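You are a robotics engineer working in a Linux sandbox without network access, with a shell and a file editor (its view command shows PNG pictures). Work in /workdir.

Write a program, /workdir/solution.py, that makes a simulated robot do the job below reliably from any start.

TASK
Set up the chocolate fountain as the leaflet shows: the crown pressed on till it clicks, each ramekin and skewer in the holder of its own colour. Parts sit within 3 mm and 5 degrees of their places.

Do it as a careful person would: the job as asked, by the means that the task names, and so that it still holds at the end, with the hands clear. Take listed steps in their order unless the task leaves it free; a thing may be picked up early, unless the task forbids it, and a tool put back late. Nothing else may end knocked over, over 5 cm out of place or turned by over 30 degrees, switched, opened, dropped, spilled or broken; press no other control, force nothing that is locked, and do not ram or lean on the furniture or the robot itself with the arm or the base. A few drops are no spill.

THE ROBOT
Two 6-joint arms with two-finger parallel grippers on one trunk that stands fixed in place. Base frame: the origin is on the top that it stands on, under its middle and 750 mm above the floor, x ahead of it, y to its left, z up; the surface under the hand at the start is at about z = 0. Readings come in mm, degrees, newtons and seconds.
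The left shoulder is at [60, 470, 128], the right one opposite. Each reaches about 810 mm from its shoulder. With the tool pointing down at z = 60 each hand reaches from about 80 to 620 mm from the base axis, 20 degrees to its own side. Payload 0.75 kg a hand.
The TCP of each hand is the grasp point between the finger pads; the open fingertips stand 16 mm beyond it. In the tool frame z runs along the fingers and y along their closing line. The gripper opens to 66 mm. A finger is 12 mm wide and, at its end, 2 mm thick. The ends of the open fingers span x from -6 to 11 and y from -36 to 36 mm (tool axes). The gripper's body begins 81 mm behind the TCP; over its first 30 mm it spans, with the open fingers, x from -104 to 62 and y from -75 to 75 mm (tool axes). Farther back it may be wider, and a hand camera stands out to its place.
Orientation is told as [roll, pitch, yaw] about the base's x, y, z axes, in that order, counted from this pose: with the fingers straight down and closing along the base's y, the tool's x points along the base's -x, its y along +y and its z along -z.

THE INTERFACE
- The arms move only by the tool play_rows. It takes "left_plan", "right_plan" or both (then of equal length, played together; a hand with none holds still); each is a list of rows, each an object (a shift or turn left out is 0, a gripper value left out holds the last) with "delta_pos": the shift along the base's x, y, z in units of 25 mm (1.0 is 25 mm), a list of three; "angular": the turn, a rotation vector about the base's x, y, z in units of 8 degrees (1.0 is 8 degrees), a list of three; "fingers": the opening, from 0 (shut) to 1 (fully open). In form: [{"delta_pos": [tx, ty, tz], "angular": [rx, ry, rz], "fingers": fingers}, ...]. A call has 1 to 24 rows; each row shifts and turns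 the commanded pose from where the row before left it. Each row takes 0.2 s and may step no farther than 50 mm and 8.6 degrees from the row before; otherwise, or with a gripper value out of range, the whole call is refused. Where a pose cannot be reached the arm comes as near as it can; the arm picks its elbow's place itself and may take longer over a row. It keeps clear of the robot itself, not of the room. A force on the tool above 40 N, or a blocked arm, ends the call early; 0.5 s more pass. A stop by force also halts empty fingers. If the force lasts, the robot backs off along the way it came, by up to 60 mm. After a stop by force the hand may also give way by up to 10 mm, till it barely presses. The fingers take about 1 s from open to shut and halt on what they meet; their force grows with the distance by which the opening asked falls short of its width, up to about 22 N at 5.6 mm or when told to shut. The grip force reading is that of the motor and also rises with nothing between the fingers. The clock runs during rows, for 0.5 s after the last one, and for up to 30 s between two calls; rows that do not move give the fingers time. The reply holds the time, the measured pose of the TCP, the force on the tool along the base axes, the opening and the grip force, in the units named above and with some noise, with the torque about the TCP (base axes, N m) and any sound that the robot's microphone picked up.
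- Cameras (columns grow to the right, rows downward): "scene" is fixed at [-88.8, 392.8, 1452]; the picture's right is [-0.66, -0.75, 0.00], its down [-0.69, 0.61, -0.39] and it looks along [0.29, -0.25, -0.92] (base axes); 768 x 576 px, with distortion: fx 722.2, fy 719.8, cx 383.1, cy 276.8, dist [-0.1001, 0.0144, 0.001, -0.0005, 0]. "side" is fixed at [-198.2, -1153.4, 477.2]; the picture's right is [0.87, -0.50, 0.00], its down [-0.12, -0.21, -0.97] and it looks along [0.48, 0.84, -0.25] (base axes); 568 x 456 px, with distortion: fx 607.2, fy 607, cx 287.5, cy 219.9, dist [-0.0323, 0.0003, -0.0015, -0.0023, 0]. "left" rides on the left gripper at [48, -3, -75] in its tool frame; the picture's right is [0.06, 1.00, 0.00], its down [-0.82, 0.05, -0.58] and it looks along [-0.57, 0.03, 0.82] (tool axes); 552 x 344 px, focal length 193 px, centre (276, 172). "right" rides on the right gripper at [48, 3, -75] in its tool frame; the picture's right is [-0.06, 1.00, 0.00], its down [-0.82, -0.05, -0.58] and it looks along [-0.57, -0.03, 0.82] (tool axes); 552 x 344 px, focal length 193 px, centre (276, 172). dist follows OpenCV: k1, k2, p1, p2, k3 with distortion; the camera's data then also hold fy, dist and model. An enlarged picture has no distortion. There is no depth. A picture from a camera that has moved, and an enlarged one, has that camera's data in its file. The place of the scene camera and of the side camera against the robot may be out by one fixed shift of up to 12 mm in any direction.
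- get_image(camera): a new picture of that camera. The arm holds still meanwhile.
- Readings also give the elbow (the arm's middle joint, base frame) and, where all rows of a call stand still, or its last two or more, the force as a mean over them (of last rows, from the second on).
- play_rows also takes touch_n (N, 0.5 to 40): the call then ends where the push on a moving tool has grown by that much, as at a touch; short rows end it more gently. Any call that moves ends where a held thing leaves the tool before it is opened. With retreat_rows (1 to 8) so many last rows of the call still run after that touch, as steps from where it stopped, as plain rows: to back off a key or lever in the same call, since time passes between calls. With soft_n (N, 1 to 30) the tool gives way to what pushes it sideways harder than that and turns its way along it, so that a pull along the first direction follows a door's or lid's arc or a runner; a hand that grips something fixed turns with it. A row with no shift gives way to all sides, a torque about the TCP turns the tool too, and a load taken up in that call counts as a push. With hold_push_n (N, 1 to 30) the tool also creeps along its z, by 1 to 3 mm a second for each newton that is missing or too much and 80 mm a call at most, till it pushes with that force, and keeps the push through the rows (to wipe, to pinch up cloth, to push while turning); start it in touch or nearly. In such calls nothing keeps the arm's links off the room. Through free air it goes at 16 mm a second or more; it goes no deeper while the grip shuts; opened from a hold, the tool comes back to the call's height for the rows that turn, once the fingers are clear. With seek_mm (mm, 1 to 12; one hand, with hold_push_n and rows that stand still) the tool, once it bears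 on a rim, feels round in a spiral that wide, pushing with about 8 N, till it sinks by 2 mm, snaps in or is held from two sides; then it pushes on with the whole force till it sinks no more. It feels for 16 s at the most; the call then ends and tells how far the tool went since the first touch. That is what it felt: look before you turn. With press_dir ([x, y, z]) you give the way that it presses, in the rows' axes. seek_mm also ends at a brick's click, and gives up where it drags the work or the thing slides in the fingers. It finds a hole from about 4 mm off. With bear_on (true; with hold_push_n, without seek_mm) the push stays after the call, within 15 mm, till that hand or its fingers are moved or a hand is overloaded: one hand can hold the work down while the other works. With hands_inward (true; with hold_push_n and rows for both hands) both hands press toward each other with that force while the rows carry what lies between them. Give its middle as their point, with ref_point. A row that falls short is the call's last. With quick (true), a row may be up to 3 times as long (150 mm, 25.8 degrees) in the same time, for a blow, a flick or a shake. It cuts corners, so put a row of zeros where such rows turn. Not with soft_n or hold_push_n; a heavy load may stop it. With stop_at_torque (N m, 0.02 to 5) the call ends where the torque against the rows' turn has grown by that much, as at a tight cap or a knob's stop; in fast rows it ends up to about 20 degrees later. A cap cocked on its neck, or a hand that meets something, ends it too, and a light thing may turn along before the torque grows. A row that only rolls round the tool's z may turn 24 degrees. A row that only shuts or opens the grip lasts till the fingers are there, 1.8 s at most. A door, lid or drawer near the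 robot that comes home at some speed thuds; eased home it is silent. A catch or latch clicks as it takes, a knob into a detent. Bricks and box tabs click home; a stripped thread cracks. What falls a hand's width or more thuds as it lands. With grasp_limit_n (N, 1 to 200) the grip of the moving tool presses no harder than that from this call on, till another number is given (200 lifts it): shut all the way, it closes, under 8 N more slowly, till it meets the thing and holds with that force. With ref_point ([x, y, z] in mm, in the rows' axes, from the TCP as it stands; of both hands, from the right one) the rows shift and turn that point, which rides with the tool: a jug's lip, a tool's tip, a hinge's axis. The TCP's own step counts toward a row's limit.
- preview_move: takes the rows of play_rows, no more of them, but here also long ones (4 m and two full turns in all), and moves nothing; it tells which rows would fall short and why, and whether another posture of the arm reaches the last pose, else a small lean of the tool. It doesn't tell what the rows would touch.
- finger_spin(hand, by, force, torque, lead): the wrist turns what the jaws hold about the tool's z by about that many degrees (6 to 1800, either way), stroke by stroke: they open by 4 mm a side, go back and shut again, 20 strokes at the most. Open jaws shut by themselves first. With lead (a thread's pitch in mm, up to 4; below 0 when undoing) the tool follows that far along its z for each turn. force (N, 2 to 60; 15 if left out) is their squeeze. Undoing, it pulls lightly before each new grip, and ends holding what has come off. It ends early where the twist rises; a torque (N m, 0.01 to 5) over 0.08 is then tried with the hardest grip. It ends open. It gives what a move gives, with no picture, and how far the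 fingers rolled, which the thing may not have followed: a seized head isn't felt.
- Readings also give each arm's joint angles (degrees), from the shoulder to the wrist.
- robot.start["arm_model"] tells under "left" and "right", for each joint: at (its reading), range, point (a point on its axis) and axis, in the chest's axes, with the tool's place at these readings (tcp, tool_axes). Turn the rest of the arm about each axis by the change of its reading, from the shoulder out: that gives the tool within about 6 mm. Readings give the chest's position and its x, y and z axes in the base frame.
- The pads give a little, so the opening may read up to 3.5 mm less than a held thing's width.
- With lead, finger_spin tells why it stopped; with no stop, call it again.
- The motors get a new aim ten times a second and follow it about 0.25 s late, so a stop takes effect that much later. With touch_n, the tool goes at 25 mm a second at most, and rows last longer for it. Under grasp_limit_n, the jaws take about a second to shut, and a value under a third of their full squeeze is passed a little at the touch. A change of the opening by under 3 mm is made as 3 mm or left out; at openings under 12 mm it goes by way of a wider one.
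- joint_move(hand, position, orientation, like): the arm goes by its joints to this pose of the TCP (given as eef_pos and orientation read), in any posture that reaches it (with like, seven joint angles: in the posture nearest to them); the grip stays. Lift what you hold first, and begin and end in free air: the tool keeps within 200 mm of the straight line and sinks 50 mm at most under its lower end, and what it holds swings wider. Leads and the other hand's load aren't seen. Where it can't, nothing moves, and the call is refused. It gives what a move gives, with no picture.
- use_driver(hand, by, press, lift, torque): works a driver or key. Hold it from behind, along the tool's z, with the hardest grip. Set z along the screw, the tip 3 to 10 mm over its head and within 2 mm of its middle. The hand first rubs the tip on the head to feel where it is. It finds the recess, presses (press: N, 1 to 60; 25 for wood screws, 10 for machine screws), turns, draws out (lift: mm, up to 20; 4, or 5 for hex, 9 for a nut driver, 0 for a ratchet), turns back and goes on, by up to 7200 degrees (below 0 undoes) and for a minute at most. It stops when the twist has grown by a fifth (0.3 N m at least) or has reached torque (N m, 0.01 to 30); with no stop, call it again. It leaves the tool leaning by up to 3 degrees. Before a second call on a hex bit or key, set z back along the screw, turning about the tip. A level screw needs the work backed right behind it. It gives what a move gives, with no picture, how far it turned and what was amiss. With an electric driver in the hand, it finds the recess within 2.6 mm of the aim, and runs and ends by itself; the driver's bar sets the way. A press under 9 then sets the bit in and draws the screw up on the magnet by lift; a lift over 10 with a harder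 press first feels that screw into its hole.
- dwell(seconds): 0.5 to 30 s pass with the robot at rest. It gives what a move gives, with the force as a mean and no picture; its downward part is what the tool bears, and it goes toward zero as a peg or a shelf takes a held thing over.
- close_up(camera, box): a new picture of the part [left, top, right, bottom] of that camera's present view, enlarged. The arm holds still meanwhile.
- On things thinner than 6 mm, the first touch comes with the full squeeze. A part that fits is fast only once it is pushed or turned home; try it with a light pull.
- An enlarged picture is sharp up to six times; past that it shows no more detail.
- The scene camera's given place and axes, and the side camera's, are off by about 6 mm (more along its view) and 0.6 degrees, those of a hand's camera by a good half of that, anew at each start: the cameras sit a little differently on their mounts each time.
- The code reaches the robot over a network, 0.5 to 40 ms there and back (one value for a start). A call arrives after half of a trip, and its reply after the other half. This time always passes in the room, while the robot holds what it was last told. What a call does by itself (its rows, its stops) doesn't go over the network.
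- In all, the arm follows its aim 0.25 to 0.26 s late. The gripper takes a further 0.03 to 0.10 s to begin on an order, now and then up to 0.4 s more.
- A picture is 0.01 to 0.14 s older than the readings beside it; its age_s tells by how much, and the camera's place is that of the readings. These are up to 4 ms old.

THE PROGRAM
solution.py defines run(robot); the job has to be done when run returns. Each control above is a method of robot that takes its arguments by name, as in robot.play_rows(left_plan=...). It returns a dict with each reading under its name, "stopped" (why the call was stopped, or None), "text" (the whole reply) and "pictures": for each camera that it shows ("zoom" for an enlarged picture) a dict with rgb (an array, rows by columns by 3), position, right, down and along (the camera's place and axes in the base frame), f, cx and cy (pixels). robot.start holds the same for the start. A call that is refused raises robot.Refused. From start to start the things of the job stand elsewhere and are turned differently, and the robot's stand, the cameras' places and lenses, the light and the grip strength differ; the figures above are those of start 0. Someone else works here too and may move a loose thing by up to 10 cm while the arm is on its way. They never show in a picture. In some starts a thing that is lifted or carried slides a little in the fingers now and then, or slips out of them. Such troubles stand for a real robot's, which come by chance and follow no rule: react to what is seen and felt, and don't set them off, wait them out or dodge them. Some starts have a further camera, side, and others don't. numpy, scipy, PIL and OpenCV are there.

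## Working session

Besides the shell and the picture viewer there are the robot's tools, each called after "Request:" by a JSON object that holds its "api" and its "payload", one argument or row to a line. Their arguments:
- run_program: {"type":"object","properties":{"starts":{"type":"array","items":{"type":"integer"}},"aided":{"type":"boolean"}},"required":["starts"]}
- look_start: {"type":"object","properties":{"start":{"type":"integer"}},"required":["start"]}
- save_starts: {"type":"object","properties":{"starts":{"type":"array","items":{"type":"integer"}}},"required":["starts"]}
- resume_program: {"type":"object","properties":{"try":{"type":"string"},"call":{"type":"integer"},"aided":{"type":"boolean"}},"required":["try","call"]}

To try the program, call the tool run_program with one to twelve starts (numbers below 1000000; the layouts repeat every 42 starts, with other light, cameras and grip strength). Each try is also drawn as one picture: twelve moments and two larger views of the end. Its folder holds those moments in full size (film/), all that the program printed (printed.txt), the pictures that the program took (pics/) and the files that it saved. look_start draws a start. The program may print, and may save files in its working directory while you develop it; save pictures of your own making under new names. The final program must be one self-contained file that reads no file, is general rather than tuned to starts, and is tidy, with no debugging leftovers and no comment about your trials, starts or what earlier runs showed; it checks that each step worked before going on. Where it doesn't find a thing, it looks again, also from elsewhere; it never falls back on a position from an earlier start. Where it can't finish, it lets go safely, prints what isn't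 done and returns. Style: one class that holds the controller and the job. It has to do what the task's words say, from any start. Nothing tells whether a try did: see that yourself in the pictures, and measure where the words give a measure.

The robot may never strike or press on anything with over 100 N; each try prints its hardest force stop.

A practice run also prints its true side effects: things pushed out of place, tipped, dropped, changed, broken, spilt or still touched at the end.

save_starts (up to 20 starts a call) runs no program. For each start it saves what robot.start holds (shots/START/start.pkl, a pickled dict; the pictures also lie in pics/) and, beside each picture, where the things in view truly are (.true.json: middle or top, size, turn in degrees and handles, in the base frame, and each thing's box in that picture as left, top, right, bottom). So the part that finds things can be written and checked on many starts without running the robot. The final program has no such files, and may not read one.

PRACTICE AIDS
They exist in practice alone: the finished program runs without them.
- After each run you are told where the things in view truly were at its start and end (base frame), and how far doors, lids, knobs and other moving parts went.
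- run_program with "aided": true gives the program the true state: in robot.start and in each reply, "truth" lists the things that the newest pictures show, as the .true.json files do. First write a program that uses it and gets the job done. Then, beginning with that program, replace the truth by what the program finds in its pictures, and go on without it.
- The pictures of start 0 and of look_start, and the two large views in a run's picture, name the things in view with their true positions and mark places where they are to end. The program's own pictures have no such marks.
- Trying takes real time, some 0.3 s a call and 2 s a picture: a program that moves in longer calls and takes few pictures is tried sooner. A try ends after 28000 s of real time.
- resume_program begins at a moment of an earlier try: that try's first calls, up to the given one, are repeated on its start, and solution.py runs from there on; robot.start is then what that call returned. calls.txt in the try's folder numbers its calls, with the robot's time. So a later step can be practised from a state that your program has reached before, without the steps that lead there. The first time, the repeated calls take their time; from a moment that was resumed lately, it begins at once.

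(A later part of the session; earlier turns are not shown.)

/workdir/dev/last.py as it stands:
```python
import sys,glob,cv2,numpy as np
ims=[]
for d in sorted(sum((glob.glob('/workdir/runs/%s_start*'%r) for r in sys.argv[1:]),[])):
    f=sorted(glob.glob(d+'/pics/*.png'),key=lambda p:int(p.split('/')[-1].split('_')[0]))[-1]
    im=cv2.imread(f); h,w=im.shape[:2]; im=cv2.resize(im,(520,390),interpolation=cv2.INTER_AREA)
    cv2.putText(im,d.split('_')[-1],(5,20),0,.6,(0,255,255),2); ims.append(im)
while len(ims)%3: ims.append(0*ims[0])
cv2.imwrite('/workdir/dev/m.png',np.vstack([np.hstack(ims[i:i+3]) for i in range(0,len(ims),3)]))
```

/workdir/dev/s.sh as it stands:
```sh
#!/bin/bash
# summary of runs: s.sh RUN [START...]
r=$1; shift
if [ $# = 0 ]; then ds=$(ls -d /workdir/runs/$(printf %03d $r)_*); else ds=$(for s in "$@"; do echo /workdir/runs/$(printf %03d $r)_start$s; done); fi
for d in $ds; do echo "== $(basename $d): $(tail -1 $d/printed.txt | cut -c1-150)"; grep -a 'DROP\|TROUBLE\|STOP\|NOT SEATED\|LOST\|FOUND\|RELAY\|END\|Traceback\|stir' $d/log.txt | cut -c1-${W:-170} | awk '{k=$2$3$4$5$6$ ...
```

```bash
cd /workdir/dev; cat src/d_job.py | sed -n 950,1354p
```

```text
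                    plan.cost = max(plan.cost, onward) + bother
                    best = plan if plan.cost < best.cost else best
        return best

    # ------------------------------------------------------------ taking

    def aim_at(self, arm, part, plan, tool):
        """Looks at the part from just off the tool's pose and gives the pose that grips it as it is seen."""
        planned, grasped = middle(part.kind, part.frame), apply(part.frame, 105 * UP)
        self.approach(arm, tool, self.way_out(tool, part.frame, part.kind))
        if not self.look_at(arm.side, part, 3, 3, least=LIKELY):
            part.refuted.append(planned)
            self.lose(part)
            raise RuntimeError("the " + part.kind + " is not where it was")
        if self.held():
            error = apply(part.frame, 105 * UP) - grasped
            arm.shoulder, part.frame = arm.shoulder - error, shifted(part.frame, -error)
        else:
            near = [other for other in self.parts if other is not part and not other.placed
                    and other.frame is not None and norm(middle(other.kind, other.frame) - planned) < 230]
            self.review(near)
            if any(other.frame is None for other in near):
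                raise RuntimeError("something has been moved")
            if part.kind == "skewer" and part.frame[2, 2] > 0.99:
                # The fingers are to stand it upright in its socket, where it would wedge if it leant.
                across = np.cross(UP, np.cross(tool[:3, 1], UP))
                part.frame = with_axis(part.frame, part.frame[:3, 2] - across * (across @ part.frame[:3, 2]))
        self.least_gap = min(self.least_gap, 0)
        cost, tool = self.best_stance(arm, part, plan.grip, plan.hold, part.frame, plan.lift, near=tool)
        if cost == np.inf:
            raise RuntimeError("no room for the fingers at the " + part.kind)
        return tool

    def close_in(self, arm, part, plan):
        """Goes to the part and grips it."""
        tool = self.stance = plan.tool
        arm.opening = self.wide_enough(part)
        for _ in range(3):
            tool = self.aim_at(arm, part, plan, tool)
            out = self.way_out(tool, part.frame, part.kind)
            if norm(shifted(tool, out)[:3, 3] - self.tool(arm)[:3, 3]) < 12:
                break
        self.glide(arm, shifted(tool, 0.6 * out))
        self.glide(arm, shifted(tool, 0.1 * out), step=8)
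        self.settle(arm, tool, PADS, 1.2, 0.8, 1.3)
        if norm(apply(self.tool(arm), PADS) - apply(tool, PADS)) > 5:
            raise RuntimeError("the fingers don't get round the " + part.kind)
        width = self.set_fingers(arm, 0)
        if not plan.grip.width - 6 < width < plan.grip.width + 4:
            raise RuntimeError("the grip on the " + part.kind + " failed")
        arm.part, arm.grip, arm.hold, arm.opening = part, plan.grip, inverse(self.tool(arm)) @ part.frame, width
        arm.sighted, self.least_gap = False, GAPS[0]

    def lift(self, arm, height):
        """Raises the part; lets it go again if it drags its rack up with it or slides in the fingers."""
        part, start, hold = arm.part, self.tool(arm), arm.hold
        if part.kind == "skewer":
            self.glide(arm, shifted(start, 18 * UP), step=6)
            if self.tool(arm)[2, 3] < start[2, 3] + 14 - part.tries / 2:
                self.glide(arm, shifted(start, -2 * UP), step=6)
                self.release(arm)
                raise RuntimeError("the skewer sticks")
        self.glide(arm, shifted(start, height * UP), step=8)
        self.look_in_hand(arm)
        slide = (middle(part.kind, start @ hold) - middle(part.kind, start @ arm.hold))[2]
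        if slide > 3 and part.kind not in ("auger", "tower", "skewer") and part.tries < 6:
            self.glide(arm, shifted(start, (slide + 4) * UP), step=6)
            self.glide(arm, shifted(start, (slide - 1) * UP), step=3, learn=0)
            self.release(arm)
            raise RuntimeError("the " + part.kind + " slid in the fingers")

    def fetch(self, part):
        """Picks the part up in the way that gets it to its place, directly or by a detour; gives the arm."""
        for self.least_gap in GAPS:
            plan = self.plan(part, self.seat(part), KINDS[part.kind].rise)
            if plan.cost > (4 if part.kind == "skewer" else 10):
                detour = self.plan_passing(part) if part.kind == "skewer" else self.plan_relay(part, plan.cost - 3)
                plan = detour if detour.cost < plan.cost else plan
            if plan.cost < np.inf:
                break
        else:
            self.lose(part)
            raise RuntimeError("no grip suits the " + part.kind)
        self.close_in(plan.arm, part, plan)
        part.last_seen, part.refuted, part.trust = None, [], 1
        part.backdrop = Record(view=self.last_glance, place=part.frame)
        self.lift(plan.arm, plan.lift)
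        part.spot = getattr(plan, "spot", None)
        return plan.arm

    def meeting(self):
        """Where a skewer is passed from hand to hand: between the mast and the fountain."""
        return pose(position=(max(self.base.frame[0, 3] - 150, 160), 0, 150))

    def hand_over(self, giver):
        """Passes a skewer to the other hand, which takes whichever end of the handle is free."""
        part, taker = giver.part, self.other(giver)
        cost, tool = self.best_stance(giver, part, giver.grip, giver.hold, self.meeting(), 0)
        if cost == np.inf:
            raise RuntimeError("the skewer can't be held out")
        self.approach(giver, tool, 0)
        self.look_in_hand(giver)
        for self.least_gap in (GAPS[0], 1, -1):
            if giver.grip is BY_THE_NECK:
                plan = self.plan(part, self.seat(part), KINDS[part.kind].rise, [taker])
            else:
                plan = self.plan(part, part.frame, 0, [taker], BY_THE_NECK)
            if plan.cost < np.inf:
                break
        else:
            raise RuntimeError("the other hand can't take the skewer")
        self.close_in(taker, part, plan)
        giver.part, giver.opening = None, 30
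        self.set_fingers(giver, giver.opening)
        away = self.tool(giver)
        self.glide(giver, shifted(away, -60 * away[:3, 2]), step=15)
        self.park(giver)
        self.look_in_hand(taker)
        return taker

    # ------------------------------------------------------------ placing

    def align(self, arm, part, view, point):
        """Corrects the arm's model so that near a point it agrees with what the part goes on."""
        if part.kind in ON_THE_TOWER:
            group = [other for other in self.parts if other.placed and other.kind in ("tower",) + ON_THE_TOWER]
        else:
            group = [self.base] + [other for other in self.parts if other.placed and other.kind in ORDER[:2]]
        fit = locate(view, bodies(group), point, doubt_of(self.base.frame, 1.8, 0.4, 0.5), self.others(group))
        if fit.score < FOUND or len(fit.edges.points) < 20:
            return False
        arm.shoulder, view.frame = arm.shoulder - fit.motion[:3], shifted(view.frame, -fit.motion[:3])
        part.frame = shifted(part.frame, -fit.motion[:3])
        return True

    def seat_view(self, arm, part):
        """A view of the part and the surroundings of its seat."""
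        around = circle(30, -25, 8) if part.kind in ON_THE_TOWER else circle(90, 0, 8)
        return self.take_view(arm.side, np.r_[outline(part), apply(self.seat(part), around)], 15)

    def look_at_seat(self, arm, height):
        """Measures the part in the hand and what it goes on in one view.  False if the latter doesn't show."""
        part = arm.part
        part.frame = self.tool(arm) @ arm.hold
        view = self.seat_view(arm, part)
        self.look_in_hand(arm, view)
        return self.align(arm, part, view, apply(self.seat(part), height * UP))

    def over_seat(self, arm, height):
        """The tool's pose that holds its part so high over the seat, turned as it is now."""
        seat = self.seat(arm.part)
        frame = with_axis(self.tool(arm) @ arm.hold, seat[:3, 2])
        return pose(frame[:3, :3], seat[:3, 3] + height * UP) @ inverse(arm.hold)

    def height(self, arm):
        """How high the held part is over its seat."""
        return apply(self.tool(arm), arm.hold[:3, 3])[2] - self.seat(arm.part)[2, 3]

    def press(self, arm, height, aside=0, stir=0.0):
        """Lowers the part toward a height, stirring it round at the end; tells the height it got to."""
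        goal = shifted(self.over_seat(arm, height), aside)
        path = self.line(arm, goal, 4)
        if stir:
            turns = [polar(stir * min(1, k / 3, (18 - k) / 3), 45 * k) for k in range(1, 19)]
            path += list(solve(arm.shoulder, shifted(goal, np.array(turns)), path[-1]))
        self.follow(arm, path, learn=0)
        self.check_grip(arm)
        return self.height(arm)

    def descend(self, arm, height):
        """Lowers the part in stages, so that it can't be forced if it jams."""
        while self.height(arm) > height + 6:
            aim = max(height, self.height(arm) - 24)
            if self.press(arm, aim) > aim + 6 and self.press(arm, aim, stir=2) > aim + 6:
                raise RuntimeError("the " + arm.part.kind + " jams")

    def pass_gate(self, arm, height, level, aside):
        """Lines the part up over a narrow place and lowers it in; backs off and tries again if it sticks."""
        for attempt, nudge in enumerate(NUDGES @ turn(2, self.joints(arm)[0]).T):
            self.descend(arm, height + 6)
            if self.height(arm) < height + 1.5:
                self.glide(arm, self.over_seat(arm, height + 6), step=6)
            if aside < 2:
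                self.look_at_seat(arm, height + level)
            self.settle(arm, shifted(self.over_seat(arm, height + 4), nudge), apply(arm.hold, level * UP),
                        aside, 2.5, 5)
            if (aside >= 2 or self.press(arm, height - 8, nudge) < height - 3.5
                    or self.press(arm, height - 9, nudge, stir=2.5) < height - (2 if attempt > 1 else 3.5)):
                return
        raise RuntimeError("the " + arm.part.kind + " doesn't go in")

    def press_home(self, arm):
        """Presses the part down till it bears on its seat, and the crown till it clicks."""
        part = arm.part
        if part.kind == "crown" and part.spot is None:
            for push in (4, 10, 16, 22, 28, 34):
                self.press(arm, -push)
                if self.clicked:
                    return
        elif self.press(arm, -3) > min(KINDS[part.kind].gates[-1][0] / 3, 3.5) and part.spot is None:
            self.press(arm, -6, stir=2)

    def place(self, arm):
        """Brings the held part over its seat, lowers it home and lets it go."""
        part = arm.part
        details, home = KINDS[part.kind], part.spot is None
        rise, gates = (details.rise, details.gates) if home else (details.lift, ())
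        cost, tool = self.best_stance(arm, part, arm.grip, arm.hold, self.seat(part), rise)
        if cost == np.inf:
            raise RuntimeError("the " + part.kind + " can't be placed as it is held")
        self.stance, arm.sighted = tool, False
        self.approach(arm, tool, rise * UP)
        if part.kind == "skewer" and home:
            self.sight_tip(arm)
        if not home:
            self.look_in_hand(arm)
        elif not self.look_at_seat(arm, gates[0][0]):
            self.review_base()
        if norm(self.over_seat(arm, rise)[:2, 3] - self.tool(arm)[:2, 3]) > 35:
            raise RuntimeError("the " + part.kind + " is not over its place")
        self.glide(arm, self.over_seat(arm, gates[0][0] + 14 if gates else rise - 8))
        for gate in gates:
            self.pass_gate(arm, *gate)
        self.descend(arm, 4)
        if part.kind == "skewer" and home:
            self.check_entered(arm)
        self.press_home(arm)
        self.release(arm)
        view = self.seat_view(arm, part)
        if home:
            self.align(arm, part, view, part.frame[:3, 3])
        if part.kind == "skewer" and home:
            part.frame = self.seat(part)
            found = self.fit_part(view, part, part.frame, 1.5, 1.5).score > FOUND + 0.1
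        else:
            found = self.look_at(arm.side, part, 1.5, 2, view)
        part.spot = None
        if not found:
            self.lose(part)

    def release(self, arm):
        """Eases the push, opens the fingers and draws the hand away."""
        self.follow(arm, [self.joints(arm)], learn=0)
        part, tool = arm.part, self.tool(arm)
        part.frame = tool @ arm.hold
        arm.part, arm.opening = None, self.wide_enough(part)
        self.set_fingers(arm, arm.opening)
        self.glide(arm, shifted(tool, self.way_out(tool, part.frame, part.kind)), step=8)

    def check_seated(self, part):
        """Counts the part as placed if it was last seen in its seat."""
        if part.frame is not None:
            seat = self.seat(part)
            off = inverse(seat) @ part.frame
            slack = 1.8 if part.kind in ("auger", "skewer") else 1
            seated = max(norm(off[:2, 3]) / 3.5, abs(off[2, 3]) / 3, angle_between(off[:3, 2], UP) / DEG / 4.5) < slack
            part.placed = seated and (part.kind != "crown" or self.clicked or part.tries > 3)
            if part.placed:
                part.frame = pose(with_axis(part.frame, UP)[:3, :3], seat[:3, 3])
        return part.placed

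    # ------------------------------------------------------------ recovering

    def back_off(self, arm):
        """Takes the hand clear of the work, with its part if that is still between the fingers."""
        part = arm.part
        # Only the tower can slide on to a narrower step of its own and still be held.
        if part and self.set_fingers(arm, 0) < (27 if part.kind == "tower" else arm.opening - 4):
            part.frame, part.spot, arm.part = self.tool(arm) @ arm.hold, None, None
            self.lose(part)
        if arm.part:
            part.frame, arm.opening = self.tool(arm) @ arm.hold, self.reading[arm.side + "_opening"]
            if self.clearance(arm, self.joints(arm), arm.opening, (part, arm.hold)) < 20:
                self.glide(arm, shifted(self.tool(arm), self.lift_for(part, arm.grip) * UP), step=8, learn=0)
        elif not arm.parked:
            self.set_fingers(arm, arm.opening)
            tool = self.tool(arm)
            if self.clearance(arm, self.joints(arm), arm.opening) < 15:
                self.glide(arm, shifted(tool, 15 * UP - 35 * tool[:3, 2]), step=8, learn=0)

    def set_aside(self, arm):
        """Puts the held part down in a free spot or, failing that, on whatever lies below."""
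        part = arm.part
        for spot in self.spare_poses(part):
            if self.best_stance(arm, part, arm.grip, arm.hold, spot, KINDS[part.kind].lift)[0] < np.inf:
                part.spot = spot
                self.attempt(self.place, arm)
                break
        if arm.part:
            for _ in range(30):
                goal = shifted(self.tool(arm), -15 * UP)
                if not self.follow(arm, self.line(arm, goal, 5), learn=0) or self.tool(arm)[2, 3] > goal[2, 3] + 7:
                    break
            self.release(arm)
            self.lose(part)
        part.spot = None

    def recover(self, part):
        """Gets back to a known state after a step went wrong."""
        if self.stance is not None:
            self.failed_stances.append(self.stance)
        self.least_gap = GAPS[0]
        for arm in sorted(self.arms.values(), key=lambda arm: arm.part is not None):
            self.attempt(self.back_off, arm)
            if arm.part is None and self.other(arm).part:
                self.attempt(self.park, arm)
        for arm in self.arms.values():
            if arm.part is None:
                self.park(arm)
            elif part.tries % 2 == 0 and arm.grip is KINDS["skewer"]:
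                arm.grip = BY_THE_END
            elif self.stance is None and part.tries > 1 or part.tries % (6 if part.kind == "skewer" else 2) == 0:
                self.set_aside(arm)
                self.park(arm)
        if not self.held():
            self.review_all()
            if part.tries % 3 == 0 and part.trust < CERTAIN + 0.05:
                # A thing that can't be got at may have been mistaken for the part.
                self.lose(part)
                part.refuted += [middle(part.kind, part.last_seen)] if part.last_seen is not None else []

    def review_all(self):
        self.review_base()
        loose = [part for part in self.parts if part.frame is not None and not part.placed]
        for side in (-1, 1):
            self.review([part for part in loose if part.frame is not None
                         and side * (part.frame[1, 3] - self.base.frame[1, 3]) > 0])
        self.review([part for part in self.parts if part.placed])

    def attempt(self, step, *arguments):
        """Runs a step and tells whether it got through."""
        try:
            step(*arguments)
        except self.troubles as trouble:
            self.last_trouble = str(trouble)
            return False
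        return True

    # ------------------------------------------------------------ the whole job

    def get_ready(self):
        self.park_both()
        self.fixtures, self.parts, self.sightings = [], [], []
        self.base = self.rack = None
        self.base = Record(kind="base", frame=self.find_base())
        self.fixtures.append(self.base)
        self.calibrate()
        self.register_scene()
        self.survey()

    def install(self, part):
        """Brings a part to its place, or a stage nearer to it."""
        arm, self.stance = next((arm for arm in self.arms.values() if arm.part is part), None), None
        if arm is None:
            self.glance()
            for lost in self.parts:
                if lost is not part and lost.frame is None and lost.tries < 2:
                    lost.tries += not self.attempt(self.find_again, lost)
            if part.frame is None:
                self.find_again(part)
            self.park_both()
            if self.check_seated(part):
                return
            arm = self.fetch(part)
        else:
            self.look_in_hand(arm)
        while arm.grip is not KINDS[part.kind]:
            arm = self.hand_over(arm)
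        self.place(arm)
        self.check_seated(part)

    def finish(self):
        for arm in self.arms.values():
            if arm.part:
                self.attempt(self.set_aside, arm)
            self.park(arm)
        self.review_all()

    def run(self):
        if not any(self.attempt(self.get_ready) for _ in range(3)):
            print("Not done: nothing was set up, because", self.last_trouble)
            return
        for _ in range(3):
            while todo := [part for part in self.parts if not part.placed]:
                part = min((part for part in todo if part.kind == todo[0].kind),
                           key=lambda part: (not among(part, self.held()), part.tries // 2))
                part.tries += 1
                if part.tries > 10:
                    break
                if not self.attempt(self.install, part):
                    self.attempt(self.recover, part)
            self.attempt(self.finish)
            if todo or all(part.placed for part in self.parts):
                break
        left = [part.kind for part in self.parts if not part.placed]
        if left:
            print("Not in place:", ", ".join(left), "-", self.last_trouble)
        elif not self.clicked:
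            print("All parts are in place, but the crown was not heard to click.")
        else:
            print("The fountain is set up.")


def run(robot):
    FountainJob(robot).run()
```

Request:
{"api": "run_program", "payload": {
  "starts": [70,81,84,85,86,87]
}}

```text
start 70: the program ran to its end; ended at 838 s after 635 calls; force stops 0; side effects: none; picture: runs/028_start70/film.png
truly, at the start (base frame, mm): fountain base middle [347.0, 71.0, 54.0], turned -90.0 degrees; fountain basin middle [406.0, 308.0, 32.0], turned -90.0 degrees; auger middle [447.0, 443.0, 95.0], turned -90.0 degrees; fountain tower middle [338.0, -136.0, 77.0], turned 93.0 degrees; large tier middle [246.0, 495.0, 25.0], turned -136.0 degrees; medium tier middle [216.0, 327.0, 25.0], turned -106.0 degrees; small tier middle [360.0, -217.0, 24.0], turned -90.0 degrees; strawberry ramekin middle [268.0, -124.0, 34.0], turned -90.0 degrees; sponge ramekin middle [273.0, -258.0, 34.0], turned 133.0 degrees; marshmallow ramekin middle [266.0, -396.0, 27.0], turned 9.0 degrees; dipping skewer middle [455.0, -144.0, 88.0], turned -90.0 degrees; dipping skewer middle [452.0, -302.0, 88.0], turned -90.0 degrees; dipping skewer middle [452.0, -224.0, 88.0], turned -90.0 degrees; dipping skewer middle [455.0, -108.0, 88.0], turned -90.0 degrees; dipping skewer middle [456.0, -262.0, 88.0], turned -90.0 degrees; dipping skewer middle [455.0, -186.0, 88.0], turned -90.0 degrees
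truly, at the end (base frame, mm): fountain base middle [347.0, 71.0, 54.0], turned -90.0 degrees; fountain basin middle [346.0, 72.0, 98.0], turned -118.0 degrees; auger middle [347.0, 71.0, 153.0], turned -135.0 degrees; fountain tower middle [346.0, 72.0, 147.0], turned 105.0 degrees; large tier middle [345.0, 72.0, 136.0], turned 117.0 degrees; medium tier middle [346.0, 72.0, 165.0], turned -124.0 degrees; small tier middle [346.0, 72.0, 191.0], turned -43.0 degrees; strawberry ramekin middle [271.0, 144.0, 46.0], turned -80.0 degrees; sponge ramekin middle [243.0, 71.0, 46.0], turned 142.0 degrees; marshmallow ramekin middle [272.0, -2.0, 46.0], turned 142.0 degrees; dipping skewer middle [358.0, 191.0, 88.0], turned 9.0 degrees; dipping skewer middle [401.0, 180.0, 88.0], turned 29.0 degrees; dipping skewer middle [437.0, 155.0, 88.0], turned 40.0 degrees; dipping skewer middle [432.0, -14.0, 88.0], turned -121.0 degrees; dipping skewer middle [397.0, -36.0, 88.0], turned -69.0 degrees; dipping skewer middle [357.0, -46.0, 88.0], turned -59.0 degrees
The fountain is set up.

start 81: the program ran to its end; ended at 934 s after 700 calls; force stops 0; side effects: none; picture: runs/028_start81/film.png
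truly, at the start (base frame, mm): fountain base middle [347.0, 71.0, 54.0], turned -90.0 degrees; fountain basin middle [406.0, 308.0, 32.0], turned -90.0 degrees; auger middle [447.0, 443.0, 95.0], turned -90.0 degrees; fountain tower middle [370.0, -110.0, 77.0], turned 167.0 degrees; large tier middle [231.0, 467.0, 25.0], turned 49.0 degrees; medium tier middle [191.0, 280.0, 24.0], turned -179.0 degrees; small tier middle [360.0, -217.0, 24.0], turned -90.0 degrees; strawberry ramekin middle [177.0, -243.0, 28.0], turned 33.0 degrees; sponge ramekin middle [250.0, -150.0, 34.0], turned 52.0 degrees; marshmallow ramekin middle [246.0, -388.0, 27.0], turned 0.0 degrees; dipping skewer middle [455.0, -144.0, 88.0], turned -90.0 degrees; dipping skewer middle [452.0, -302.0, 88.0], turned -90.0 degrees; dipping skewer middle [452.0, -224.0, 88.0], turned -90.0 degrees; dipping skewer middle [455.0, -108.0, 88.0], turned -90.0 degrees; dipping skewer middle [456.0, -262.0, 88.0], turned -90.0 degrees; dipping skewer middle [455.0, -186.0, 88.0], turned -90.0 degrees
truly, at the end (base frame, mm): fountain base middle [347.0, 72.0, 54.0], turned -90.0 degrees; fountain basin middle [347.0, 73.0, 98.0], turned 167.0 degrees; auger middle [347.0, 72.0, 153.0], turned -145.0 degrees; fountain tower middle [347.0, 73.0, 147.0], turned 152.0 degrees; large tier middle [346.0, 73.0, 136.0], turned 175.0 degrees; medium tier middle [347.0, 73.0, 165.0], turned -146.0 degrees; small tier middle [346.0, 73.0, 191.0], turned 21.0 degrees; strawberry ramekin middle [272.0, 145.0, 46.0], turned -121.0 degrees; sponge ramekin middle [242.0, 73.0, 46.0], turned 32.0 degrees; marshmallow ramekin middle [272.0, -1.0, 46.0], turned -132.0 degrees; dipping skewer middle [354.0, 192.0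, 88.0], turned -1.0 degrees; dipping skewer middle [399.0, 181.0, 88.0], turned -21.0 degrees; dipping skewer middle [432.0, 156.0, 88.0], turned -18.0 degrees; dipping skewer middle [431.0, -12.0, 88.0], turned -121.0 degrees; dipping skewer middle [395.0, -38.0, 88.0], turned -70.0 degrees; dipping skewer middle [354.0, -46.0, 88.0], turned -9.0 degrees
The fountain is set up.

start 84: the program ran to its end; ended at 819 s after 618 calls; force stops 0; side effects: none; picture: runs/028_start84/film.png
truly, at the start (base frame, mm): fountain base middle [397.0, 71.0, 54.0], turned -90.0 degrees; fountain basin middle [456.0, 308.0, 32.0], turned -90.0 degrees; auger middle [497.0, 443.0, 95.0], turned -90.0 degrees; fountain tower middle [410.0, -129.0, 77.0], turned -90.0 degrees; large tier middle [332.0, 472.0, 27.0], turned 159.0 degrees; medium tier middle [295.0, 308.0, 25.0], turned -147.0 degrees; small tier middle [410.0, -217.0, 24.0], turned -90.0 degrees; strawberry ramekin middle [318.0, -124.0, 34.0], turned -90.0 degrees; sponge ramekin middle [227.0, -287.0, 28.0], turned 33.0 degrees; marshmallow ramekin middle [318.0, -300.0, 34.0], turned -90.0 degrees; dipping skewer middle [505.0, -143.0, 88.0], turned -90.0 degrees; dipping skewer middle [502.0, -302.0, 88.0], turned -90.0 degrees; dipping skewer middle [502.0, -224.0, 88.0], turned -90.0 degrees; dipping skewer middle [505.0, -108.0, 88.0], turned -90.0 degrees; dipping skewer middle [506.0, -261.0, 88.0], turned -90.0 degrees; dipping skewer middle [505.0, -186.0, 88.0], turned -90.0 degrees
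truly, at the end (base frame, mm): fountain base middle [397.0, 71.0, 54.0], turned -90.0 degrees; fountain basin middle [398.0, 72.0, 98.0], turned -127.0 degrees; auger middle [397.0, 71.0, 153.0], turned -128.0 degrees; fountain tower middle [398.0, 72.0, 147.0], turned -90.0 degrees; large tier middle [399.0, 73.0, 136.0], turned 109.0 degrees; medium tier middle [399.0, 72.0, 165.0], turned -158.0 degrees; small tier middle [398.0, 72.0, 191.0], turned 40.0 degrees; strawberry ramekin middle [323.0, 144.0, 46.0], turned -72.0 degrees; sponge ramekin middle [293.0, 71.0, 46.0], turned -39.0 degrees; marshmallow ramekin middle [322.0, -2.0, 46.0], turned -61.0 degrees; dipping skewer middle [405.0, 188.0, 88.0], turned 23.0 degrees; dipping skewer middle [449.0, 178.0, 88.0], turned 30.0 degrees; dipping skewer middle [487.0, 153.0, 88.0], turned 40.0 degrees; dipping skewer middle [482.0, -14.0, 88.0], turned -121.0 degrees; dipping skewer middle [449.0, -39.0, 88.0], turned -71.0 degrees; dipping skewer middle [408.0, -46.0, 88.0], turned -71.0 degrees
The fountain is set up.

start 85: the program ran to its end; ended at 833 s after 630 calls; force stops 0; side effects: none; picture: runs/028_start85/film.png
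truly, at the start (base frame, mm): fountain base middle [347.0, 71.0, 54.0], turned -90.0 degrees; fountain basin middle [406.0, 308.0, 32.0], turned -90.0 degrees; auger middle [447.0, 443.0, 95.0], turned -90.0 degrees; fountain tower middle [316.0, -127.0, 77.0], turned 89.0 degrees; large tier middle [305.0, 482.0, 27.0], turned -173.0 degrees; medium tier middle [240.0, 334.0, 25.0], turned 140.0 degrees; small tier middle [345.0, -217.0, 24.0], turned 1.0 degrees; strawberry ramekin middle [177.0, -259.0, 28.0], turned -11.0 degrees; sponge ramekin middle [177.0, -352.0, 28.0], turned -164.0 degrees; marshmallow ramekin middle [268.0, -300.0, 34.0], turned -90.0 degrees; dipping skewer middle [455.0, -143.0, 88.0], turned -90.0 degrees; dipping skewer middle [452.0, -302.0, 88.0], turned -90.0 degrees; dipping skewer middle [452.0, -224.0, 88.0], turned -90.0 degrees; dipping skewer middle [455.0, -108.0, 88.0], turned -90.0 degrees; dipping skewer middle [456.0, -261.0, 88.0], turned -90.0 degrees; dipping skewer middle [455.0, -186.0, 88.0], turned -90.0 degrees
truly, at the end (base frame, mm): fountain base middle [347.0, 71.0, 54.0], turned -90.0 degrees; fountain basin middle [346.0, 70.0, 98.0], turned -110.0 degrees; auger middle [347.0, 71.0, 153.0], turned -145.0 degrees; fountain tower middle [346.0, 70.0, 147.0], turned 109.0 degrees; large tier middle [346.0, 69.0, 136.0], turned 130.0 degrees; medium tier middle [346.0, 69.0, 165.0], turned 123.0 degrees; small tier middle [346.0, 70.0, 191.0], turned 53.0 degrees; strawberry ramekin middle [271.0, 145.0, 46.0], turned -137.0 degrees; sponge ramekin middle [241.0, 72.0, 46.0], turned -33.0 degrees; marshmallow ramekin middle [271.0, -1.0, 46.0], turned -60.0 degrees; dipping skewer middle [354.0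, 192.0, 88.0], turned -52.0 degrees; dipping skewer middle [396.0, 182.0, 88.0], turned 28.0 degrees; dipping skewer middle [431.0, 157.0, 88.0], turned 40.0 degrees; dipping skewer middle [433.0, -10.0, 88.0], turned -121.0 degrees; dipping skewer middle [396.0, -38.0, 88.0], turned -71.0 degrees; dipping skewer middle [354.0, -46.0, 88.0], turned -59.0 degrees
The fountain is set up.

start 86: the program ran to its end; ended at 842 s after 638 calls; force stops 0; side effects: none; picture: runs/028_start86/film.png
truly, at the start (base frame, mm): fountain base middle [347.0, 71.0, 54.0], turned -90.0 degrees; fountain basin middle [406.0, 308.0, 32.0], turned -90.0 degrees; auger middle [447.0, 443.0, 95.0], turned -90.0 degrees; fountain tower middle [313.0, -135.0, 77.0], turned -124.0 degrees; large tier middle [287.0, 480.0, 27.0], turned -126.0 degrees; medium tier middle [266.0, 295.0, 25.0], turned -99.0 degrees; small tier middle [356.0, -252.0, 24.0], turned 92.0 degrees; strawberry ramekin middle [161.0, -205.0, 27.0], turned -120.0 degrees; sponge ramekin middle [268.0, -212.0, 34.0], turned -90.0 degrees; marshmallow ramekin middle [204.0, -294.0, 34.0], turned 154.0 degrees; dipping skewer middle [455.0, -144.0, 88.0], turned -90.0 degrees; dipping skewer middle [452.0, -302.0, 88.0], turned -90.0 degrees; dipping skewer middle [452.0, -224.0, 88.0], turned -90.0 degrees; dipping skewer middle [455.0, -108.0, 88.0], turned -90.0 degrees; dipping skewer middle [456.0, -262.0, 88.0], turned -90.0 degrees; dipping skewer middle [455.0, -186.0, 88.0], turned -90.0 degrees
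truly, at the end (base frame, mm): fountain base middle [347.0, 71.0, 54.0], turned -90.0 degrees; fountain basin middle [346.0, 70.0, 98.0], turned -120.0 degrees; auger middle [347.0, 71.0, 153.0], turned -139.0 degrees; fountain tower middle [346.0, 70.0, 147.0], turned -103.0 degrees; large tier middle [345.0, 70.0, 136.0], turned -151.0 degrees; medium tier middle [345.0, 70.0, 165.0], turned -109.0 degrees; small tier middle [346.0, 70.0, 191.0], turned 82.0 degrees; strawberry ramekin middle [272.0, 145.0, 46.0], turned 63.0 degrees; sponge ramekin middle [242.0, 71.0, 46.0], turned -90.0 degrees; marshmallow ramekin middle [271.0, -2.0, 46.0], turned 174.0 degrees; dipping skewer middle [356.0, 188.0, 88.0], turned 22.0 degrees; dipping skewer middle [397.0, 180.0, 88.0], turned -13.0 degrees; dipping skewer middle [432.0, 155.0, 88.0], turned -20.0 degrees; dipping skewer middle [431.0, -11.0, 88.0], turned -121.0 degrees; dipping skewer middle [396.0, -36.0, 88.0], turned -70.0 degrees; dipping skewer middle [355.0, -46.0, 88.0], turned -60.0 degrees
The fountain is set up.

start 87: the program ran to its end; ended at 872 s after 687 calls; force stops 0; side effects: none; picture: runs/028_start87/film.png
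truly, at the start (base frame, mm): fountain base middle [397.0, -29.0, 54.0], turned -90.0 degrees; fountain basin middle [456.0, 208.0, 32.0], turned -90.0 degrees; auger middle [497.0, 343.0, 95.0], turned -90.0 degrees; fountain tower middle [419.0, -217.0, 77.0], turned 108.0 degrees; large tier middle [313.0, 405.0, 24.0], turned 136.0 degrees; medium tier middle [305.0, 183.0, 25.0], turned -90.0 degrees; small tier middle [410.0, -317.0, 24.0], turned -90.0 degrees; strawberry ramekin middle [337.0, -226.0, 34.0], turned 120.0 degrees; sponge ramekin middle [309.0, -398.0, 34.0], turned 79.0 degrees; marshmallow ramekin middle [247.0, -237.0, 34.0], turned -86.0 degrees; dipping skewer middle [505.0, -243.0, 88.0], turned -90.0 degrees; dipping skewer middle [502.0, -402.0, 88.0], turned -90.0 degrees; dipping skewer middle [502.0, -324.0, 88.0], turned -90.0 degrees; dipping skewer middle [505.0, -208.0, 88.0], turned -90.0 degrees; dipping skewer middle [506.0, -361.0, 88.0], turned -90.0 degrees; dipping skewer middle [505.0, -286.0, 88.0], turned -90.0 degrees
truly, at the end (base frame, mm): fountain base middle [397.0, -29.0, 54.0], turned -90.0 degrees; fountain basin middle [397.0, -29.0, 98.0], turned -119.0 degrees; auger middle [397.0, -29.0, 153.0], turned -115.0 degrees; fountain tower middle [398.0, -30.0, 147.0], turned 106.0 degrees; large tier middle [398.0, -30.0, 136.0], turned 44.0 degrees; medium tier middle [398.0, -30.0, 165.0], turned -109.0 degrees; small tier middle [398.0, -30.0, 191.0], turned -79.0 degrees; strawberry ramekin middle [321.0, 43.0, 46.0], turned -170.0 degrees; sponge ramekin middle [292.0, -30.0, 46.0], turned 110.0 degrees; marshmallow ramekin middle [321.0, -102.0, 46.0], turned -85.0 degrees; dipping skewer middle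 [405.0, 92.0, 88.0], turned -40.0 degrees; dipping skewer middle [448.0, 78.0, 88.0], turned -2.0 degrees; dipping skewer middle [481.0, 56.0, 88.0], turned 30.0 degrees; dipping skewer middle [480.0, -113.0, 88.0], turned -90.0 degrees; dipping skewer middle [448.0, -135.0, 88.0], turned -9.0 degrees; dipping skewer middle [404.0, -146.0, 88.0], turned -60.0 degrees
The fountain is set up.
```

```bash
cd /workdir/dev; ./s.sh 028 | grep -v ' stir \|LOST' | cut -c1-200 | head -80; for s in 70 81 84 85 86 87; do echo == $s; grep -h ' tip \| mouth \|^tip \|^mouth ' ../runs/028_start$s/log.txt | cut -c1-80 | tr '\n' ';' ; echo; done; python last.py 028
```

```text
== 70
 405   tip 1.0 0.62; 407   tip 1.5 0.62; 414   mouth -5.5 0.40; 457   tip -7.5 0.77; 459   tip -7.5 0.80; 468   mouth -6.0 0.68; 490   tip 0.0 0.77; 492   tip -1.5 0.75; 500   mouth -1.0 0.43; 538   tip -11.0 0.72; 540   tip -12.0 0.74; 547   mouth -4.0 0.57; 569   tip -9.5 0.77; 571   tip -9.5 0.78; 579   mouth 1.5 0.46; 617   tip -3.0 0.79; 619   tip -3.0 0.74; 627   mouth -7.0 0.56;
== 81
 435   tip 1.0 0.78; 437   tip 1.5 0.84; 443   mouth -20.5 0.40; 484   tip -0.5 0.84; 486   tip 2.0 0.74; 493   mouth 18.5 0.60; 500   tip 0.5 0.85; 502   tip 0.5 0.86; 515   mouth 7.0 0.47; 538   tip 0.0 0.75; 540   tip -2.0 0.71; 548   mouth -1.0 0.50; 586   tip 0.5 0.76; 588   tip 1.0 0.74; 595   mouth 13.0 0.40; 616   tip -2.0 0.79; 618   tip -1.5 0.70; 626   mouth -14.0 0.56; 633   tip 0.0 0.84; 635   tip -0.5 0.86; 644   mouth -7.5 0.61; 682   tip -5.5 0.76; 684   tip -5.5 0.82; 692   mouth -5.0 0.52;
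== 84
 404   tip -21.5 0.68; 406   tip -20.0 0.57; 413   mouth 3.0 0.83; 435   tip 1.0 0.71; 437   tip 2.0 0.70; 445   mouth 3.5 0.44; 485   tip 7.5 0.83; 487   tip 8.5 0.80; 494   mouth 4.5 0.60; 516   tip 0.0 0.65; 518   tip -1.5 0.69; 525   mouth 2.5 0.69; 569   tip -4.5 0.58; 571   tip -6.5 0.79; 579   mouth -4.5 0.72; 599   tip -17.5 0.79; 601   tip -15.5 0.73; 610   mouth 1.5 0.82;
== 85
 381   tip -13.0 0.66; 383   tip -12.5 0.72; 391   mouth 5.5 0.38; 434   tip 0.5 0.75; 436   tip 0.5 0.79; 444   mouth -9.0 0.61; 466   tip 0.0 0.73; 468   tip 0.0 0.67; 476   mouth -8.0 0.44; 514   tip -10.0 0.79; 516   tip -10.0 0.74; 524   mouth -5.5 0.55; 546   tip -12.0 0.81; 548   tip -12.0 0.80; 555   mouth -11.5 0.43; 595   tip 0.0 0.82; 597   tip 0.5 0.73; 604   mouth -10.5 0.70; 611   tip -0.5 0.84; 613   tip -0.5 0.83; 621   mouth 1.5 0.32;
== 86
 410   tip -1.5 0.81; 412   tip 0.5 0.74; 419   mouth 20.0 0.65; 426   tip -5.0 0.81; 428   tip -5.5 0.78; 436   mouth 2.0 0.48; 460   tip 0.0 0.78; 462   tip 0.5 0.74; 469   mouth 0.5 0.41; 511   tip -3.5 0.70; 513   tip -4.5 0.72; 521   mouth -14.5 0.46; 545   tip -6.5 0.82; 547   tip -6.5 0.48; 554   mouth 0.0 0.57; 591   tip -8.5 0.85; 593   tip -6.0 0.71; 601   mouth -8.0 0.63; 621   tip -7.0 0.77; 623   tip -7.5 0.81; 630   mouth 1.0 0.61;
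== 87
 373   tip -0.5 0.67; 375   tip 0.0 0.65; 382   mouth -11.5 0.56; 389   tip 2.5 0.37; 391   tip 2.0 0.64; 393   tip -2.0 0.86; 395   tip 1.5 0.59; 402   mouth 1.0 0.76; 440   tip -1.5 0.84; 442   tip -1.0 0.82; 450   mouth -9.0 0.40; 472   tip 0.0 0.73; 474   tip 0.0 0.74; 482   mouth 0.0 0.58; 523   tip -5.5 0.83; 525   tip -5.5 0.81; 532   mouth -11.5 0.52; 539   tip 0.0 0.82; 541   tip -0.5 0.74; 548   mouth 19.0 0.54; 588   tip 0.5 0.78; 590   tip 0.5 0.80; 598   mouth 6.5 0.50; 622   tip -13.5 0.83; 624   tip -14.0 0.78; 632   mouth -7.0 0.50; 668   tip -0.5 0.82; 670   tip -0.5 0.78; 679   mouth -2.5 0.53;./s.sh: line 4: printf: 028: invalid octal number
ls: cannot access '/workdir/runs/002_*': No such file or directory
```

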